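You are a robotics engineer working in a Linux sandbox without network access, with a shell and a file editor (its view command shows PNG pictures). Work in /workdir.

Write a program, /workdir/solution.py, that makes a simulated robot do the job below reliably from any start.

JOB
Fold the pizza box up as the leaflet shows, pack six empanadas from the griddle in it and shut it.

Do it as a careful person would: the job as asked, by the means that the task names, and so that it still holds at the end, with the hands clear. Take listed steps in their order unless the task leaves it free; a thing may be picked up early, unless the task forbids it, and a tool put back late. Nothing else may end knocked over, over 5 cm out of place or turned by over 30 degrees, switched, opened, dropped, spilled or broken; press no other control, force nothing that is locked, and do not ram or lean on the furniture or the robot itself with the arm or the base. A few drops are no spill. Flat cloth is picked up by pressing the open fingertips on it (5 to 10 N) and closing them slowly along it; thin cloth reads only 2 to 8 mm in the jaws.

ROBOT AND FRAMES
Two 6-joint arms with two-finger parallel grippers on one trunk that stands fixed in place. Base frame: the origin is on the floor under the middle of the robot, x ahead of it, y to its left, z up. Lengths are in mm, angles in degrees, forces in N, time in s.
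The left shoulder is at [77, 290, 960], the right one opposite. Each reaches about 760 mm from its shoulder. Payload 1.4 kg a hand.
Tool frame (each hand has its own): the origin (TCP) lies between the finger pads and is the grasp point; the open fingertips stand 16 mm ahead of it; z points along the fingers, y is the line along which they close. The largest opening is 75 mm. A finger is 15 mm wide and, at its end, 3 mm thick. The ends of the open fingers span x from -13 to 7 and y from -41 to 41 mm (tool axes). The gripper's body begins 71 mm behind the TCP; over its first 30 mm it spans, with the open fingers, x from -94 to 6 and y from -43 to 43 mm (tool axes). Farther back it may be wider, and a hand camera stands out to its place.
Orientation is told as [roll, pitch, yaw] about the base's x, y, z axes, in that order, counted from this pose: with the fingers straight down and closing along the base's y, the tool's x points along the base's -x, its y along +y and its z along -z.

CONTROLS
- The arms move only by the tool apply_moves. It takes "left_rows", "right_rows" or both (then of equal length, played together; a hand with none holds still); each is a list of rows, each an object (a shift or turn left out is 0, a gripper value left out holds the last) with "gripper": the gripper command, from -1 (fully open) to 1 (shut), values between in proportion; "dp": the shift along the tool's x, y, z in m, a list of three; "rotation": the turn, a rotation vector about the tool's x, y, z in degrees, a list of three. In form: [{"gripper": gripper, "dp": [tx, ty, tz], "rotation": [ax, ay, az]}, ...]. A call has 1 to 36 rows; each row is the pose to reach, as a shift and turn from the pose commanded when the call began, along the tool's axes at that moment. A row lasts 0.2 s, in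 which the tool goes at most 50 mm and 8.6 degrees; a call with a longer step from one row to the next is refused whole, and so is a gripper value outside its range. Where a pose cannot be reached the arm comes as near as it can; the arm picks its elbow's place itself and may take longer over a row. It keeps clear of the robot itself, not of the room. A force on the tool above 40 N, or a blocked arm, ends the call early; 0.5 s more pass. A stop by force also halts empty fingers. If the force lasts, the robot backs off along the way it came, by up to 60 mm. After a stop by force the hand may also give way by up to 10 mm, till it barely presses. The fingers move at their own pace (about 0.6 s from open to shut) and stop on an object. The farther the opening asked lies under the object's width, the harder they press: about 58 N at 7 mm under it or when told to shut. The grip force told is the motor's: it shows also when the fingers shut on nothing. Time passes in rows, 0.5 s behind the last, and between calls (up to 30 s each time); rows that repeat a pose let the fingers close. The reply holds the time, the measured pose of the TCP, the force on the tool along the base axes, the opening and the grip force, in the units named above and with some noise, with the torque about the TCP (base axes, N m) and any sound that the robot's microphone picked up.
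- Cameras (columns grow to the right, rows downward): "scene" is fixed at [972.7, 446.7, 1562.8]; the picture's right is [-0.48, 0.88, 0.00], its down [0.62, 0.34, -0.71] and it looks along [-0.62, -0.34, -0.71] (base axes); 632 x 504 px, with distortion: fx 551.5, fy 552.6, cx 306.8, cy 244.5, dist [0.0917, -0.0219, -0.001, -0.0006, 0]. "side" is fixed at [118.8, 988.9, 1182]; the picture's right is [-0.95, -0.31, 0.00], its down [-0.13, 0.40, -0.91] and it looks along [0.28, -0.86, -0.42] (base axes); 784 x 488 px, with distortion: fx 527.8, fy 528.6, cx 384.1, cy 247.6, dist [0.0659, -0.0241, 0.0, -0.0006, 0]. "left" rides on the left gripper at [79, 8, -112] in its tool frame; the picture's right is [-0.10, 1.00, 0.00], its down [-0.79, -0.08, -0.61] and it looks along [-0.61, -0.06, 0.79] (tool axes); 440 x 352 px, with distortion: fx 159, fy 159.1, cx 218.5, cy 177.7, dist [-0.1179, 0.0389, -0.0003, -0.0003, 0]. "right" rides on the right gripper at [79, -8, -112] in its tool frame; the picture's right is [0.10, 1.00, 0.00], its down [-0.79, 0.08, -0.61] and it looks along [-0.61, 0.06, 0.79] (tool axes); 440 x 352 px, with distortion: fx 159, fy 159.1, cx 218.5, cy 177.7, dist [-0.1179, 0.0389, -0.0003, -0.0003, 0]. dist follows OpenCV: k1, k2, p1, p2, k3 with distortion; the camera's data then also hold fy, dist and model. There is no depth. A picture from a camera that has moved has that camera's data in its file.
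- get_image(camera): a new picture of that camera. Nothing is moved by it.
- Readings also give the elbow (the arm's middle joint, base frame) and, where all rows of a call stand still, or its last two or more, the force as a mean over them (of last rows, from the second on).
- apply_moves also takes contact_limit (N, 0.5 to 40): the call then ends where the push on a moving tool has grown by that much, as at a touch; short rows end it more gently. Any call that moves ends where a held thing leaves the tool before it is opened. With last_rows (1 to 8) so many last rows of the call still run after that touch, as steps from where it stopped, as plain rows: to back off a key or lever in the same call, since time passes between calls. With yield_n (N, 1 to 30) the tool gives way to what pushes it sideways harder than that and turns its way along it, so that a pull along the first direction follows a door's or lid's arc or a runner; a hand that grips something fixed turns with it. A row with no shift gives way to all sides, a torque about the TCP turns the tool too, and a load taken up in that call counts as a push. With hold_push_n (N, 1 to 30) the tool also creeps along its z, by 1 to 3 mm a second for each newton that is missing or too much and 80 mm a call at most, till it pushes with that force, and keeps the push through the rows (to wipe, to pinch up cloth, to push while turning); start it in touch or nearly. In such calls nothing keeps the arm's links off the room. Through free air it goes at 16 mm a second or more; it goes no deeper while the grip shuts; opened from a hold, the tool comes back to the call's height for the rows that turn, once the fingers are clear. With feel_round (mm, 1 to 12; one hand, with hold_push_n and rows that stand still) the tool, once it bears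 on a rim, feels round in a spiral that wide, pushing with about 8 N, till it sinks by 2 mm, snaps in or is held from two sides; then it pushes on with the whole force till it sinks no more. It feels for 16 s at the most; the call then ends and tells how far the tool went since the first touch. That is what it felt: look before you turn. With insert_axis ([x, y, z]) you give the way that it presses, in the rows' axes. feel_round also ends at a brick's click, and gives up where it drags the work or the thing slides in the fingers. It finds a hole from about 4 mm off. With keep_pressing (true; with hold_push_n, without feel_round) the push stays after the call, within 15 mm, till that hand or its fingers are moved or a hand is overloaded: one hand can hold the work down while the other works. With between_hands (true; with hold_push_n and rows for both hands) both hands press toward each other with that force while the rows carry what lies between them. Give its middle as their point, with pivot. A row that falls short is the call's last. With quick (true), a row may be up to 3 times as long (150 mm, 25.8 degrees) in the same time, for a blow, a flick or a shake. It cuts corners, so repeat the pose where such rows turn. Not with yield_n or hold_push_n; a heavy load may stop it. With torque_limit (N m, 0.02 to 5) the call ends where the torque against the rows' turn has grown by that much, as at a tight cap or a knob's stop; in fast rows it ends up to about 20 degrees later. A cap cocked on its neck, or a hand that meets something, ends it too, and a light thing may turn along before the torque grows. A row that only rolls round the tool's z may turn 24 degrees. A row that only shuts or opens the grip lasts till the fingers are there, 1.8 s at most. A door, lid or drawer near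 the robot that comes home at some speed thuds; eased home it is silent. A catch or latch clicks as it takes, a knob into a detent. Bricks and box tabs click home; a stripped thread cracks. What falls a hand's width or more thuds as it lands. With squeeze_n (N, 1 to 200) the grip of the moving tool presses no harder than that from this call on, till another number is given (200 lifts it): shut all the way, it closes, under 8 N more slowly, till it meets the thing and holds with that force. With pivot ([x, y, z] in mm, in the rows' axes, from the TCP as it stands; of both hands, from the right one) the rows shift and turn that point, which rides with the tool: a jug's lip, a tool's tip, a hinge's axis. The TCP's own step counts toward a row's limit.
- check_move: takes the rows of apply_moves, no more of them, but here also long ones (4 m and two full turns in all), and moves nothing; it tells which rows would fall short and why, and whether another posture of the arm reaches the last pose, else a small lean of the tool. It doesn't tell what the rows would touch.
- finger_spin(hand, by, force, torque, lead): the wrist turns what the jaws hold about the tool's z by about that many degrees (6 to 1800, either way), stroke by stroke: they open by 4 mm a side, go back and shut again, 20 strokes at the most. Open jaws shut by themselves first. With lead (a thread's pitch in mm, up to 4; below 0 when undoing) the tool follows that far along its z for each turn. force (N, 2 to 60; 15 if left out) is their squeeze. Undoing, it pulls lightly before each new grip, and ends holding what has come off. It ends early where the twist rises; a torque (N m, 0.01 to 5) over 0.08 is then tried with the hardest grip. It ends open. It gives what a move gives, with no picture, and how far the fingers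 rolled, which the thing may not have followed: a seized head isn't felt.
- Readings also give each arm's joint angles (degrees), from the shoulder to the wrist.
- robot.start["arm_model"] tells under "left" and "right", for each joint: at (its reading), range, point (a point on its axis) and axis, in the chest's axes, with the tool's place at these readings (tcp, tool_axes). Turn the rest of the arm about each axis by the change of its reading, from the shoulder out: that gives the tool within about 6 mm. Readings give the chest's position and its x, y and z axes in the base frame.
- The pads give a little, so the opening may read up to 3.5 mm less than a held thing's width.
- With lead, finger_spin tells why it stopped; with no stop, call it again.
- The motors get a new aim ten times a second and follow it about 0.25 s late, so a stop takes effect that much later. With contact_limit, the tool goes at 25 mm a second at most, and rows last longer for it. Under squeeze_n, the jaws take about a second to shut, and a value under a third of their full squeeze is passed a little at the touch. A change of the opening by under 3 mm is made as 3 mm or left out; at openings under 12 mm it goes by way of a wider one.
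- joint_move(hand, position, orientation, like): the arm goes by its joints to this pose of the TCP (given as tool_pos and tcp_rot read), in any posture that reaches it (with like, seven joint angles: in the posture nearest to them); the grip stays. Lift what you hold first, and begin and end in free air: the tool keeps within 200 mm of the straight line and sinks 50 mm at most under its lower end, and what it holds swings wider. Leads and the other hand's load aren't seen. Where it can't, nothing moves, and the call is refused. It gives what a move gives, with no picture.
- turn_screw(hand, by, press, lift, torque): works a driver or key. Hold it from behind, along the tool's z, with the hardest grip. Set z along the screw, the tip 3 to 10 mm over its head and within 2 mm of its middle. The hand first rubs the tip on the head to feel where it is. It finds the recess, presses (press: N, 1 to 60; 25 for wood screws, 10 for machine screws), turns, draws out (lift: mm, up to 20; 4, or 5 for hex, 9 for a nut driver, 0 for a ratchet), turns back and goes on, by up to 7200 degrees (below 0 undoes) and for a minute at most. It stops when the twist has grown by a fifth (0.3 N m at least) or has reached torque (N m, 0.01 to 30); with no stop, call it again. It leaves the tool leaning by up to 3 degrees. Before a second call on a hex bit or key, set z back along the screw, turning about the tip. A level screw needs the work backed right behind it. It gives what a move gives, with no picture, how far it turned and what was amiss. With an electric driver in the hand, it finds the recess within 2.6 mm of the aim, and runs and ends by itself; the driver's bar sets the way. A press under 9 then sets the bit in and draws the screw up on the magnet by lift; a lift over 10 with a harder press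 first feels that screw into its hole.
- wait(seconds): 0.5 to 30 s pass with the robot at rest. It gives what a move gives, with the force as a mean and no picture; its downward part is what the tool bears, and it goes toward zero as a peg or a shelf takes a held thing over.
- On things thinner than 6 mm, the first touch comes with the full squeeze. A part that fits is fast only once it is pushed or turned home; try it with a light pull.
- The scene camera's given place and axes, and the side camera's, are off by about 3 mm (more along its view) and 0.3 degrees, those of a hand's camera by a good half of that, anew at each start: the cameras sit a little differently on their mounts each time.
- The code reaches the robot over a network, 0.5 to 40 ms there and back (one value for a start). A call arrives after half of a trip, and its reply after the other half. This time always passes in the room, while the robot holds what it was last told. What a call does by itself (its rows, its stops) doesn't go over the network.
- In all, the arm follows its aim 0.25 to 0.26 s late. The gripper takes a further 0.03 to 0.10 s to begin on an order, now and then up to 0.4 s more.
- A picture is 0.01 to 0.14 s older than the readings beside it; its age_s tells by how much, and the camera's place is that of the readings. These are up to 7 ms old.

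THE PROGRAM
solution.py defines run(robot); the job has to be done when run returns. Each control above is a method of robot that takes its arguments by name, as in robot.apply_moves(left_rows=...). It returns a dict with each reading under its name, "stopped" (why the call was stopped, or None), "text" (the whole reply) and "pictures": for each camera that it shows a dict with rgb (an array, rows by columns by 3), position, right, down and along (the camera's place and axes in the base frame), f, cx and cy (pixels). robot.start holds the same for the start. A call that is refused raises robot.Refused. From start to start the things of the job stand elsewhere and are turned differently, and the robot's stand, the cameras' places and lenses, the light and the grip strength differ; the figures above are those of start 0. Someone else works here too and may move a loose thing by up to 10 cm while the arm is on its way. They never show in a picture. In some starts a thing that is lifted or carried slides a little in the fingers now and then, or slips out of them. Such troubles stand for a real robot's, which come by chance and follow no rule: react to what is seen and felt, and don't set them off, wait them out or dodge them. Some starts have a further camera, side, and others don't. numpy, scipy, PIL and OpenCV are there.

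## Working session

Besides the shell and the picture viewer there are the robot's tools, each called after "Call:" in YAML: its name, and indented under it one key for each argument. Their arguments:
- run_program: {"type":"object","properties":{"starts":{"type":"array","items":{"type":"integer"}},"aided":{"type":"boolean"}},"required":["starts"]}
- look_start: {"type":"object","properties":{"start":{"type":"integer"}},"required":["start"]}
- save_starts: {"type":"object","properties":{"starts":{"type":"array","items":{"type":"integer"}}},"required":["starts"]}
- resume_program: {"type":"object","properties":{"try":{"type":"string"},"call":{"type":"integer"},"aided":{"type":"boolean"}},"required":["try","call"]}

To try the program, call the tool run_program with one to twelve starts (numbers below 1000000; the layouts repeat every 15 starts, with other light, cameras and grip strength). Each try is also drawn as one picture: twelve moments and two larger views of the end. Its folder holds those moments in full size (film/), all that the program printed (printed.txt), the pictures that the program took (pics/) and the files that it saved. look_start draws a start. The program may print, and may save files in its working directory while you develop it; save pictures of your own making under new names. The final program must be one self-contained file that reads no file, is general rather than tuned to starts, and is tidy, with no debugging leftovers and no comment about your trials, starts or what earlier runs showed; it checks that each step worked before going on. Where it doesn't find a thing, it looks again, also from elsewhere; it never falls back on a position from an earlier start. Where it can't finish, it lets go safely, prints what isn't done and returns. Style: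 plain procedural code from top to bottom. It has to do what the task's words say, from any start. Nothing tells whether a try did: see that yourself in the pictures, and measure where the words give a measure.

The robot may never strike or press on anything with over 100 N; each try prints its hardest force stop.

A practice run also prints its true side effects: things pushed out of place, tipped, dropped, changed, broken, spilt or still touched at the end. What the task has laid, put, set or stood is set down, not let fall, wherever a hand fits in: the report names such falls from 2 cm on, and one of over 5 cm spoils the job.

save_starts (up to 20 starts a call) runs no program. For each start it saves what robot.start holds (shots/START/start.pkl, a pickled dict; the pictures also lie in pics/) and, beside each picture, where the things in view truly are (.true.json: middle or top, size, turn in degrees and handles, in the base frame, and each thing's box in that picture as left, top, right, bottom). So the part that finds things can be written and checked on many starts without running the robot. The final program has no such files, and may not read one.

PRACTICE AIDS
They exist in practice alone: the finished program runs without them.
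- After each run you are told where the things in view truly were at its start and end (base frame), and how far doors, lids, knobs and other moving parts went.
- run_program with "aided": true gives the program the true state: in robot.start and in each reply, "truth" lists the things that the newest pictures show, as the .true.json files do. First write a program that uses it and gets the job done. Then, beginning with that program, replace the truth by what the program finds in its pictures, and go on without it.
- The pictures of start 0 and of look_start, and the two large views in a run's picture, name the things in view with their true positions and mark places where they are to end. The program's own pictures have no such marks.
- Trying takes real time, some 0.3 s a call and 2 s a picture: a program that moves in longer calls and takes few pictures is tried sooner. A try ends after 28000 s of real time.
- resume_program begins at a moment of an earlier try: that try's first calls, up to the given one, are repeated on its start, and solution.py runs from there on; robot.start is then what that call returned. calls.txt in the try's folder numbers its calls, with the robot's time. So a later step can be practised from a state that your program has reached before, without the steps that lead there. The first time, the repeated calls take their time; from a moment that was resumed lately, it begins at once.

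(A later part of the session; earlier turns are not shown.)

Call:
run_program:
  starts: [4,19,34,49]
  aided: true

```text
start 4: the program ran to its end; ended at 3040 s after 1956 calls; force stops 0; side effects: none; picture: runs/123_start4/film.png
truly, at the start (base frame, mm): pizza box middle [331.0, 161.0, 741.0], turned 59.0 degrees; empanada middle [583.0, -19.0, 757.0], turned 69.0 degrees; pizza box inside top [330.0, 162.0, 743.0], turned 59.0 degrees; empanada middle [551.0, -117.0, 757.0], turned 76.0 degrees; empanada middle [625.0, -141.0, 757.0], turned 67.0 degrees; empanada middle [657.0, -44.0, 757.0], turned 78.0 degrees; empanada middle [689.0, 54.0, 757.0], turned 70.0 degrees; empanada middle [615.0, 78.0, 757.0], turned 77.0 degrees; pizza box left side middle [265.0, 52.0, 741.0], turned to 0.0 degrees (shut 90.0, open 0.0); pizza box back wall middle [223.0, 227.0, 741.0], turned to -0.0 degrees (shut 90.0, open 0.0); pizza box front wall middle [440.0, 95.0, 741.0], turned to -0.0 degrees (shut 90.0, open 0.0); pizza box left back ear middle [157.0, 119.0, 741.0], turned to 0.0 degrees (shut 90.0, open 0.0); pizza box right side middle [398.0, 269.0, 741.0], turned to 0.0 degrees (shut 90.0, open 0.0); pizza box left front ear middle [374.0, -14.0, 741.0], turned to -0.0 degrees (shut 90.0, open 0.0); pizza box wall top middle [465.0, 79.0, 741.0], turned to -0.0 degrees (shut 90.0, open 0.0); pizza box inner wall middle [489.0, 65.0, 741.0], turned to -0.0 degrees (shut 90.0, open 0.0)
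truly, at the end (base frame, mm): pizza box middle [383.0, 58.0, 742.0], turned 4.0 degrees; empanada middle [338.0, 5.0, 757.0], turned 9.0 degrees; pizza box inside top [383.0, 60.0, 744.0], turned 4.0 degrees; empanada middle [335.0, 55.0, 757.0], turned 7.0 degrees; empanada middle [524.0, -42.0, 757.0], turned 67.0 degrees; empanada middle [335.0, 110.0, 757.0], turned 7.0 degrees; empanada middle [428.0, 15.0, 757.0], turned 9.0 degrees; empanada middle [425.0, 67.0, 757.0], turned 7.0 degrees; pizza box right side middle [485.0, 65.0, 768.0], turned to 89.3 degrees (shut 90.0, open 0.0); pizza box wall top middle [391.0, -41.0, 793.0], turned to 89.8 degrees (shut 90.0, open 0.0); griddle middle [637.0, -43.0, 745.0], turned -22.0 degrees; pizza box front wall middle [391.0, -44.0, 767.0], turned to 89.4 degrees (shut 90.0, open 0.0); pizza box inner wall middle [391.0, -37.0, 768.0], turned to 89.4 degrees (shut 90.0, open 0.0); pizza box right back ear middle [449.0, 158.0, 769.0], turned to 95.7 degrees (shut 90.0, open 0.0); pizza box lid flap middle [356.0, 414.0, 759.0], turned to 57.2 degrees (shut 90.0, open 0.0); pizza box left lid wing middle [268.0, 303.0, 762.0], turned to 91.3 degrees (shut 90.0, open 0.0)
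truly, parts that move: pizza box left side turns from 90 (shut) to 0 (open) degrees: 0 at the start, 0 to 136.5 on the way, 89.2 at the end; pizza box back wall turns from 90 (shut) to 0 (open) degrees: -0 at the start, -28.9 to 0.8 on the way, -1.9 at the end; pizza box front wall turns from 90 (shut) to 0 (open) degrees: -0 at the start, -0 to 90.6 on the way, 89.4 at the end; pizza box left back ear turns from 90 (shut) to 0 (open) degrees: 0 at the start, -3.1 to 165.3 on the way, 83.5 at the end; pizza box right side turns from 90 (shut) to 0 (open) degrees: 0 at the start, 0 to 135.5 on the way, 89.3 at the end; pizza box left front ear turns from 90 (shut) to 0 (open) degrees: -0 at the start, -2.9 to 156.6 on the way, 89.6 at the end; pizza box wall top turns from 90 (shut) to 0 (open) degrees: -0 at the start, -0.1 to 89.9 on the way, 89.8 at the end; pizza box inner wall turns from 90 (shut) to 0 (open) degrees: -0 at the start, -0 to 115.2 on the way, 89.4 at the end
FAILED not all six empanadas are in the box

start 19: the program ran to its end; ended at 750 s after 411 calls; force stops 0; side effects: wj box right side is still touched; picture: runs/123_start19/film.png
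truly, at the start (base frame, mm): pizza box middle [331.0, 161.0, 741.0], turned 59.0 degrees; empanada middle [583.0, -19.0, 757.0], turned 69.0 degrees; pizza box inside top [330.0, 162.0, 743.0], turned 59.0 degrees; empanada middle [551.0, -117.0, 757.0], turned 76.0 degrees; empanada middle [625.0, -141.0, 757.0], turned 67.0 degrees; empanada middle [657.0, -44.0, 757.0], turned 78.0 degrees; empanada middle [689.0, 54.0, 757.0], turned 70.0 degrees; empanada middle [615.0, 78.0, 757.0], turned 77.0 degrees; pizza box left side middle [265.0, 52.0, 741.0], turned to 0.0 degrees (shut 90.0, open 0.0); pizza box back wall middle [223.0, 227.0, 741.0], turned to -0.0 degrees (shut 90.0, open 0.0); pizza box front wall middle [440.0, 95.0, 741.0], turned to -0.0 degrees (shut 90.0, open 0.0); pizza box left back ear middle [157.0, 119.0, 741.0], turned to 0.0 degrees (shut 90.0, open 0.0); pizza box right side middle [398.0, 269.0, 741.0], turned to 0.0 degrees (shut 90.0, open 0.0); pizza box left front ear middle [374.0, -14.0, 741.0], turned to -0.0 degrees (shut 90.0, open 0.0); pizza box wall top middle [465.0, 79.0, 741.0], turned to -0.0 degrees (shut 90.0, open 0.0); pizza box right back ear middle [290.0, 335.0, 741.0], turned to 0.0 degrees (shut 90.0, open 0.0)
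truly, at the end (base frame, mm): pizza box middle [363.0, 155.0, 741.0], turned 14.0 degrees; empanada middle [596.0, -24.0, 757.0], turned 65.0 degrees; pizza box inside top [362.0, 157.0, 743.0], turned 14.0 degrees; empanada middle [557.0, -119.0, 757.0], turned 72.0 degrees; empanada middle [629.0, -148.0, 757.0], turned 62.0 degrees; empanada middle [668.0, -53.0, 757.0], turned 74.0 degrees; empanada middle [706.0, 43.0, 757.0], turned 66.0 degrees; empanada middle [634.0, 72.0, 757.0], turned 73.0 degrees; pizza box right back ear middle [409.0, 265.0, 766.0], turned to 95.6 degrees (shut 90.0, open 0.0); pizza box front wall middle [394.0, 32.0, 741.0], turned to -0.0 degrees (shut 90.0, open 0.0); pizza box right side middle [460.0, 180.0, 767.0], turned to 92.0 degrees (shut 90.0, open 0.0); pizza box left front ear middle [290.0, 5.0, 767.0], turned to -0.9 degrees (shut 90.0, open 0.0); pizza box wall top middle [401.0, 4.0, 743.0], turned to 29.1 degrees (shut 90.0, open 0.0); pizza box inner wall middle [407.0, -20.0, 757.0], turned to -0.1 degrees (shut 90.0, open 0.0); pizza box right front ear middle [456.0, 75.0, 766.0], turned to 85.3 degrees (shut 90.0, open 0.0); pizza box back wall middle [332.0, 278.0, 741.0], turned to 0.0 degrees (shut 90.0, open 0.0)
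truly, parts that move: pizza box left side turns from 90 (shut) to 0 (open) degrees: 0 at the start, 0 to 136.4 on the way, 79.9 at the end; pizza box back wall turns from 90 (shut) to 0 (open) degrees: -0 at the start, -7.5 to 8.3 on the way, 0 at the end; pizza box front wall turns from 90 (shut) to 0 (open) degrees: -0 at the start, -0.2 to 2.2 on the way, -0 at the end; pizza box left back ear turns from 90 (shut) to 0 (open) degrees: 0 at the start, -3 to 165.4 on the way, 94.2 at the end; pizza box right side turns from 90 (shut) to 0 (open) degrees: 0 at the start, 0 to 136.2 on the way, 92 at the end; pizza box left front ear turns from 90 (shut) to 0 (open) degrees: -0 at the start, -2.9 to 0.7 on the way, -0.9 at the end; pizza box wall top turns from 90 (shut) to 0 (open) degrees: -0 at the start, -0.1 to 44.9 on the way, 29.1 at the end; pizza box right back ear turns from 90 (shut) to 0 (open) degrees: 0 at the start, -2.7 to 167.8 on the way, 95.6 at the end
FAILED the finger is not on the inner wall

start 34: the program ran to its end; ended at 1265 s after 769 calls; force stops 0; side effects: none; picture: runs/123_start34/film.png
truly, at the start (base frame, mm): pizza box middle [331.0, 161.0, 741.0], turned 59.0 degrees; empanada middle [583.0, -19.0, 757.0], turned 69.0 degrees; pizza box inside top [330.0, 162.0, 743.0], turned 59.0 degrees; empanada middle [551.0, -117.0, 757.0], turned 76.0 degrees; empanada middle [625.0, -141.0, 757.0], turned 67.0 degrees; empanada middle [657.0, -44.0, 757.0], turned 78.0 degrees; empanada middle [689.0, 54.0, 757.0], turned 70.0 degrees; empanada middle [615.0, 78.0, 757.0], turned 77.0 degrees; pizza box left side middle [265.0, 52.0, 741.0], turned to 0.0 degrees (shut 90.0, open 0.0); pizza box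 back wall middle [223.0, 227.0, 741.0], turned to -0.0 degrees (shut 90.0, open 0.0); pizza box front wall middle [440.0, 95.0, 741.0], turned to -0.0 degrees (shut 90.0, open 0.0); pizza box left back ear middle [157.0, 119.0, 741.0], turned to 0.0 degrees (shut 90.0, open 0.0); pizza box left front ear middle [374.0, -14.0, 741.0], turned to -0.0 degrees (shut 90.0, open 0.0); pizza box wall top middle [465.0, 79.0, 741.0], turned to -0.0 degrees (shut 90.0, open 0.0); pizza box right side middle [398.0, 269.0, 741.0], turned to 0.0 degrees (shut 90.0, open 0.0); pizza box inner wall middle [489.0, 65.0, 741.0], turned to -0.0 degrees (shut 90.0, open 0.0)
truly, at the end (base frame, mm): pizza box middle [383.0, 71.0, 742.0], turned 4.0 degrees; empanada middle [343.0, 19.0, 757.0], turned 10.0 degrees; pizza box inside top [383.0, 73.0, 744.0], turned 4.0 degrees; empanada middle [338.0, 70.0, 757.0], turned 6.0 degrees; empanada middle [430.0, 27.0, 757.0], turned 7.0 degrees; empanada middle [331.0, 124.0, 758.0], turned 6.0 degrees; empanada middle [425.0, 80.0, 757.0], turned 7.0 degrees; empanada middle [710.0, 43.0, 757.0], turned 67.0 degrees; pizza box wall top middle [390.0, -27.0, 793.0], turned to 89.8 degrees (shut 90.0, open 0.0); pizza box left side middle [282.0, 64.0, 768.0], turned to 89.2 degrees (shut 90.0, open 0.0); pizza box inner wall middle [390.0, -23.0, 768.0], turned to 89.4 degrees (shut 90.0, open 0.0); pizza box front wall middle [390.0, -30.0, 767.0], turned to 89.4 degrees (shut 90.0, open 0.0); pizza box left front ear middle [318.0, -32.0, 767.0], turned to 89.6 degrees (shut 90.0, open 0.0); pizza box right side middle [485.0, 78.0, 768.0], turned to 89.5 degrees (shut 90.0, open 0.0); pizza box left back ear middle [303.0, 167.0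, 769.0], turned to 84.5 degrees (shut 90.0, open 0.0); pizza box right front ear middle [463.0, -22.0, 767.0], turned to 89.6 degrees (shut 90.0, open 0.0)
truly, parts that move: pizza box left side turns from 90 (shut) to 0 (open) degrees: 0 at the start, 0 to 136.4 on the way, 89.2 at the end; pizza box back wall turns from 90 (shut) to 0 (open) degrees: -0 at the start, -31.8 to 0.7 on the way, -2.4 at the end; pizza box front wall turns from 90 (shut) to 0 (open) degrees: -0 at the start, -0 to 90.6 on the way, 89.4 at the end; pizza box left back ear turns from 90 (shut) to 0 (open) degrees: 0 at the start, -3 to 163.8 on the way, 84.5 at the end; pizza box left front ear turns from 90 (shut) to 0 (open) degrees: -0 at the start, -2.9 to 155.8 on the way, 89.6 at the end; pizza box wall top turns from 90 (shut) to 0 (open) degrees: -0 at the start, -0.1 to 89.9 on the way, 89.8 at the end; pizza box right side turns from 90 (shut) to 0 (open) degrees: 0 at the start, 0 to 135.9 on the way, 89.5 at the end; pizza box inner wall turns from 90 (shut) to 0 (open) degrees: -0 at the start, -0 to 115.7 on the way, 89.4 at the end
FAILED out of reach of the right arm

start 49: the program ran to its end; ended at 1623 s after 934 calls; force stops 0; side effects: none; picture: runs/123_start49/film.png
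truly, at the start (base frame, mm): pizza box middle [331.0, 161.0, 741.0], turned 59.0 degrees; empanada middle [583.0, -19.0, 757.0], turned 69.0 degrees; pizza box inside top [330.0, 162.0, 743.0], turned 59.0 degrees; empanada middle [551.0, -117.0, 757.0], turned 76.0 degrees; empanada middle [625.0, -141.0, 757.0], turned 67.0 degrees; empanada middle [657.0, -44.0, 757.0], turned 78.0 degrees; empanada middle [689.0, 54.0, 757.0], turned 70.0 degrees; empanada middle [615.0, 78.0, 757.0], turned 77.0 degrees; kitchen scale tare button middle [515.0, -565.0, 839.0], slid to -0.0 (shut 0.0, open 2.0); pizza box back wall middle [223.0, 227.0, 741.0], turned to -0.0 degrees (shut 90.0, open 0.0); pizza box left side middle [265.0, 52.0, 741.0], turned to 0.0 degrees (shut 90.0, open 0.0); pizza box left back ear middle [157.0, 119.0, 741.0], turned to 0.0 degrees (shut 90.0, open 0.0); pizza box right side middle [398.0, 269.0, 741.0], turned to 0.0 degrees (shut 90.0, open 0.0); pizza box front wall middle [440.0, 95.0, 741.0], turned to -0.0 degrees (shut 90.0, open 0.0); pizza box right back ear middle [290.0, 335.0, 741.0], turned to 0.0 degrees (shut 90.0, open 0.0); pizza box wall top middle [465.0, 79.0, 741.0], turned to -0.0 degrees (shut 90.0, open 0.0)
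truly, at the end (base frame, mm): pizza box middle [386.0, 53.0, 742.0], turned 4.0 degrees; empanada middle [343.0, 0.0, 757.0], turned 8.0 degrees; pizza box inside top [386.0, 54.0, 744.0], turned 4.0 degrees; empanada middle [337.0, 51.0, 757.0], turned 7.0 degrees; empanada middle [431.0, 9.0, 757.0], turned 7.0 degrees; empanada middle [331.0, 104.0, 758.0], turned 12.0 degrees; empanada middle [425.0, 61.0, 757.0], turned 8.0 degrees; empanada middle [579.0, -11.0, 757.0], turned 65.0 degrees; pizza box wall top middle [394.0, -46.0, 793.0], turned to 90.7 degrees (shut 90.0, open 0.0); pizza box left front ear middle [321.0, -51.0, 767.0], turned to 89.6 degrees (shut 90.0, open 0.0); pizza box inner wall middle [393.0, -42.0, 767.0], turned to 88.5 degrees (shut 90.0, open 0.0); pizza box front wall middle [394.0, -49.0, 767.0], turned to 89.4 degrees (shut 90.0, open 0.0); pizza box left side middle [285.0, 45.0, 768.0], turned to 89.3 degrees (shut 90.0, open 0.0); pizza box right front ear middle [466.0, -40.0, 767.0], turned to 89.6 degrees (shut 90.0, open 0.0); pizza box left back ear middle [305.0, 149.0, 769.0], turned to 82.5 degrees (shut 90.0, open 0.0); pizza box right side middle [487.0, 60.0, 768.0], turned to 89.6 degrees (shut 90.0, open 0.0)
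truly, parts that move: kitchen scale tare button slides from 0 (shut) to 2 (open) mm: -0 at the start, -0 to -0 on the way, -0 at the end; pizza box back wall turns from 90 (shut) to 0 (open) degrees: -0 at the start, -30.8 to 0.5 on the way, -2.5 at the end; pizza box left side turns from 90 (shut) to 0 (open) degrees: 0 at the start, 0 to 136.6 on the way, 89.3 at the end; pizza box left back ear turns from 90 (shut) to 0 (open) degrees: 0 at the start, -3.3 to 163.7 on the way, 82.5 at the end; pizza box right side turns from 90 (shut) to 0 (open) degrees: 0 at the start, 0 to 136 on the way, 89.6 at the end; pizza box front wall turns from 90 (shut) to 0 (open) degrees: -0 at the start, -0 to 90.5 on the way, 89.4 at the end; pizza box right back ear turns from 90 (shut) to 0 (open) degrees: 0 at the start, -2.4 to 166.1 on the way, 93.9 at the end; pizza box wall top turns from 90 (shut) to 0 (open) degrees: -0 at the start, -0 to 91.4 on the way, 90.7 at the end
FAILED out of reach of the right arm
```

```bash
cd /workdir; cat sm; ./sm 123 '^!!|END|MARK' 200
```

```text
#!/bin/bash
# sm RUN [pattern] [width]: summary lines of all starts of a run number range
for d in $(ls -d /workdir/runs/$1*/); do echo "#### $(basename $d)"; grep -E "${2:-^(>>|==|!!|MARK)}" $d/log.txt | cut -c1-${3:-170} | tail -${4:-200}; done
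#### 123_start19
MARK find_blank 0
MARK survey 27
!! bring_to the box could not be slid to its place
MARK fold_sides 216
MARK to_work_place 244
MARK fold_ears 295
!! roll_front the finger is not on the inner wall
!! fold_front the finger is not on the inner wall
!! roll_front the finger is not on the inner wall
!! fold_front the finger is not on the inner wall
!! roll_front the finger is not on the inner wall
!! fold_front the finger is not on the inner wall
!! roll_front the finger is not on the inner wall
!! fold_front the finger is not on the inner wall
!!!! the finger is not on the inner wall
>> END t750/985 box 358,160,14 err [-5.  5.  0.] RS 81(92) LFE 91(-1) FW 50(0) WT -0(29) 
#### 123_start34
MARK find_blank 0
MARK survey 27
MARK fold_sides 131
MARK to_work_place 159
MARK fold_ears 220
MARK fold_front 295
!! squeeze stopped in row 17 (left hand): the arm was blocked (hand on something outside); the commanded pose i
MARK fold_lid_flaps 465
!! pack_one out of reach of the right arm
!! pack_one out of reach of the right arm
!! draw_nearer out of reach of the right arm
!! draw_nearer out of reach of the right arm
!! draw_nearer out of reach of the right arm
!! draw_nearer out of reach of the right arm
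!!!! out of reach of the right arm
>> END t1265/1696 box 385,70,4 err [ 2. -1.  0.] WT 84(90) LF 53(58) 
#### 123_start4
MARK find_blank 0
MARK survey 27
!! bring_to the box could not be slid to its place
MARK fold_sides 230
MARK to_work_place 258
MARK fold_ears 319
MARK fold_front 384
!! squeeze stopped in row 18 (left hand): the arm was blocked (hand on something outside); the commanded pose i
MARK fold_lid_flaps 578
!! pack_one out of reach of the right arm
!! pack_one out of reach of the right arm
!! pack_one out of reach of the right arm
!! pack_one out of reach of the right arm
!! pack_one out of reach of the right arm
!! pack_one out of reach of the right arm
!! pack_one out of reach of the right arm
!! pack_one out of reach of the right arm
!! pack_one out of reach of the right arm
!! pack_one out of reach of the right arm
!! pack_one out of reach of the right arm
!! draw_nearer out of reach of the right arm
!! draw_nearer out of reach of the right arm
!!!! not all six empanadas are in the box
>> END t3040/3907 box 384,61,5 err [1. 3. 1.] WT 68(90) IW 101(89) 
#### 123_start49
MARK find_blank 0
MARK survey 27
!! bring_to the box could not be slid to its place
!! bring_to the box could not be slid to its place
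!! bring_to the box could not be slid to its place
MARK fold_sides 331
MARK to_work_place 359
MARK fold_ears 420
MARK fold_front 488
MARK fold_lid_flaps 644
!! pack_one out of reach of the right arm
!! draw_nearer out of reach of the right arm
!! draw_nearer out of reach of the right arm
!!!! out of reach of the right arm
>> END t1623/2081 box 385,57,5 err [-1.  4.  1.] WT 85(91) LF 54(58) 
```

```bash
cd /workdir; grep -vE '^\.' runs/123_start19/log.txt | awk '/MARK survey/,/MARK fold_sides/' | grep -E '^(>>|==|!!)' | cut -c1-150 | head -75
```

```text
>> look t39/43 box 327,165,59 err [-4.  4. -0.]  
== crack 0 right side 
>> look t53/61 box 326,164,58 err [-5.  5. -1.]  
== crack 0 right side 
>> look t66/78 box 324,160,58 err [-4.  5.  0.]  
== raise_flap [345. 159.  12.] 0 0 right side 
>> look t84/112 box 319,158,13 err [-6.  4. -0.]  
== raise_flap [345. 159.  12.] 48 7 right side 
>> look t111/158 box 337,158,12 err [-5.  5. -0.]  
== bring_to [414. 263.  38.] 
== shove [414. 263.  38.] 
>> look t126/184 box 393,259,35 err [-4.  3. -0.]  
== shove [414. 263.  38.] 
>> look t139/202 box 394,260,35 err [-5.  4. -0.]  
== shove [414. 263.  38.] 
>> look t152/220 box 394,260,35 err [-6.  4. -0.]  
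== shove [414. 263.  38.] 
>> look t165/238 box 395,261,35 err [-5.  4. -0.]  
== shove [414. 263.  38.] 
>> look t178/256 box 395,261,35 err [-5.  4. -0.]  
== shove [414. 263.  38.] 
>> look t192/271 box 395,261,35 err [-5.  4. -0.]  
== shove [414. 263.  38.] 
>> look t205/287 box 396,261,35 err [-5.  4. -0.]  
== shove [414. 263.  38.] 
>> look t218/303 box 397,261,35 err [-5.  4.  0.]  
!! bring_to the box could not be slid to its place
== back_off 
>> look t233/316 box 396,261,35 err [-6.  4.  0.]  
== bring_to [414. 263.  38.] 
== shove [414. 263.  38.] 
>> look t246/333 box 398,261,35 err [-5.  4. -0.]  
== shove [414. 263.  38.] 
>> look t259/349 box 398,262,35 err [-5.  5.  0.]  
== shove [414. 263.  38.] 
>> look t272/366 box 398,262,35 err [-6.  4.  0.]  
== shove [414. 263.  38.] 
>> look t285/382 box 399,262,35 err [-5.  4.  0.]  
== shove [414. 263.  38.] 
>> look t298/396 box 399,262,35 err [-5.  3.  0.]  
>> look t302/401 box 399,263,36 err [-5.  4.  1.]  
== crack 0 left side 
>> look t315/418 box 399,262,35 err [-6.  3.  0.]  
== crack 0 left side 
>> look t328/434 box 402,265,36 err [-6.  4. -0.]  
== raise_flap [414. 263.  38.] 0 0 left side 
>> look t342/456 box 416,272,38 err [-5.  3.  0.]  
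== raise_flap [414. 263.  38.] 48 7 left side 
>> look t367/504 box 412,264,38 err [-6.  4.  0.]  
```

```bash
cd /workdir; awk '/MARK to_work_place/,/MARK fold_ears/' runs/123_start19/log.txt | tail -22 | cut -c1-190
```

```text
>> look t496/670 box 367,156,15 err [-7.  5.  0.]  
== hold right -66 -188 25 90 14 
.283 hold/travel:1127 r[-68,-190,96] F[5,4,-1] w0/42 
284 fold_ear/hold:1128 r[-68,-188,3] F[2,1,-16] w0/43 
== sweep_ear left 1 -1 148 
.285 sweep_ear/travel:1147 l[145,-145,95] F[12,-11,3] w0/24 
286 fold_ear/sweep_ear:1148 l[146,-146,27] F[-1,2,-1] w0/25 
287 fold_ear/sweep_ear:1149 l[88,-69,28] F[-2,5,1] w0/24 RS=78 RFE=150
288 fold_ear/sweep_ear:1150 RS=77
289 fold_ear/sweep_ear:1151 l[77,-142,98] F[2,-2,1] w0/24 RFE=86
.290 look/travel:783 l[69,-104,117] F[-1,2,0] w0/24 
.  fit left 291 47/60 [368.5 157.4 741.5  15.7]
.  fit left 291 61/85 [368.8 157.4 741.5  15.6]
>> look t514/697 box 369,157,16 err [-5.  6.  1.]  
292 fold_ears/fold_ear:1162 r[-67,-190,91] F[-1,0,2] w0/42 box=(374,152,742,15,0)
.293 fold_ears/travel:1199 l[11,41,128][11,116,128] F[-3,3,0] w74/0 
== fold_ear right -1 -1 148 84 
.294 look/travel:783 r[-87,-127,119] F[3,1,1] w0/43 
.  fit right 295 108/124 [369.4 155.1 741.5  15.4]
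.  fit right 295 115/159 [371.5 156.1 741.6  15.8]
>> look t525/706 box 371,156,16 err [-3.  4.  1.] LS 72(75) LFE 91(-1) 
MARK fold_ears 295
```

```bash
cd /workdir; awk '/MARK fold_lid_flaps/,0' runs/123_start49/log.txt | grep -E '^(==|!!)|draw_nearer:|e=' | sed -E 's/^[.0-9]* ?[a-z_/]*(draw_nearer|pack_one|carry_to|travel)[a-z_/]*:/@/' | cut -c1-200 | head -70
```

```text
== bring_to [387.  50.   5.] 
== shove [387.  50.   5.] 
== pack_one [-45. -48.] 62.0 
@1541 r[172,-188,67][135,-171,67] F[6,1,3] w40/5 e=((552,-120,70),(596,-24,65),(628,-148,65),(632,72,75),(668,-52,75),(704,44,65))
@1542 r[-44,-69,71][-44,-29,71] F[-2,-2,1] w40/5 e=((596,-24,65),(628,-148,65),(632,72,75),(668,-52,75),(704,44,65))
== pack_one [-45.   2.] 62.0 
!! pack_one out of reach of the right arm
== back_off 
== draw_nearer 
@1511 r[240,-231,27] F[2,0,-3] w0/36 e=((596,-24,65),(624,-148,65),(632,72,75),(668,-52,75),(704,44,65))
@1512 r[171,-192,107] F[3,0,2] w0/36 e=((552,-120,65),(596,-24,65),(632,72,75),(668,-52,75),(704,44,65))
== pack_one [-45.   2.] 
@1530 r[170,-188,10][135,-168,10] F[0,1,-2] w41/5 e=((552,-120,70),(596,-24,65),(632,72,75),(668,-52,75),(704,44,65))
@1541 r[166,-189,67][131,-169,67] F[12,2,4] w41/4 e=((544,-120,70),(596,-24,65),(632,72,75),(668,-52,75),(704,44,65))
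@1542 r[-44,-19,72][-44,22,72] F[-4,-4,0] w41/4 e=((596,-24,65),(632,72,75),(668,-52,75),(704,44,65))
== draw_nearer 
@1511 r[256,14,32] F[13,5,-4] w0/39 
@1512 r[195,-103,104] F[4,0,2] w0/39 e=((548,-96,25),(588,-44,80),(668,-52,75),(704,44,65))
== pack_one [-45.  52.] 
@1530 r[161,-184,10][151,-145,10] F[2,1,-2] w41/4 e=((552,-100,25),(588,-44,80),(668,-52,75),(704,44,65))
@1541 r[156,-185,67][146,-146,67] F[4,1,3] w41/4 e=((544,-100,25),(588,-44,80),(668,-52,75),(704,44,65))
@1542 r[-45,31,73][-46,72,73] F[10,16,3] w41/4 e=((588,-44,80),(668,-52,75),(704,44,65))
== draw_nearer 
@1511 r[206,-98,32] F[0,-1,-3] w0/40 
@1512 r[161,-176,106] F[0,0,2] w0/40 e=((548,-112,75),(668,-52,75),(704,44,65))
== pack_one [ 45. -48.] 
@1541 r[165,-181,67][127,-166,67] F[5,1,3] w41/4 e=((544,-112,75),(668,-52,75),(704,44,65))
@1542 r[46,-70,71][45,-30,71] F[-2,-1,1] w41/4 e=((668,-52,75),(704,44,65))
== draw_nearer 
@1511 r[293,-127,32] F[11,2,-4] w0/39 
@1512 r[169,-175,105] F[0,0,2] w0/38 e=((548,-108,75),(704,44,65))
== pack_one [45.  2.] 
@1541 r[166,-176,67][129,-161,68] F[4,0,3] w40/4 e=((544,-108,75),(704,44,65))
@1542 r[45,-18,70][45,22,70] F[-7,-7,0] w40/4 e=((704,44,65),)
== draw_nearer 
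!! draw_nearer out of reach of the right arm
== back_off 
== draw_nearer 
!! draw_nearer out of reach of the right arm
== back_off 
== back_off 
== bring_to [387.  50.   5.] 
== draw_nearer 
@1511 r[335,-31,33] F[-83,-27,9] w0/43 
@1512 r[287,-51,106] F[2,1,1] w0/43 e=((660,24,65),)
== back_off 
== bring_to [387.  50.   5.] 
== draw_nearer 
@1511 r[286,-52,34] F[13,5,-5] w0/42 e=((664,24,65),)
@1512 r[238,-70,104] F[-10,-3,1] w0/43 e=((620,8,65),)
== back_off 
== bring_to [387.  50.   5.] 
== draw_nearer 
@1511 r[246,-60,34] F[5,2,-4] w0/39 
@1512 r[197,-81,104] F[0,0,2] w0/38 e=((580,-12,65),)
!!!! out of reach of the right arm
```

```bash
cd /workdir; ls; wc -l src/*.py; cat solution.py
```

```text
__pycache__
build
dev
dry
ed.py
lg
main.py
pics
runs
shots
sm
solution.py
src
start0
  201 src/a_model.py
  333 src/b_sight.py
  169 src/c_motion.py
  148 src/d_survey.py
  262 src/e_flaps.py
  270 src/f_front.py
   11 src/g_wings.py
  221 src/h_pack.py
  152 src/i_lid.py
   37 src/z_run.py
 1804 total
import sys; sys.path.insert(0,'/workdir/dev')
from w import *
D["emps"]=1
def run(robot): steps(robot,ALL,resume="123")
```

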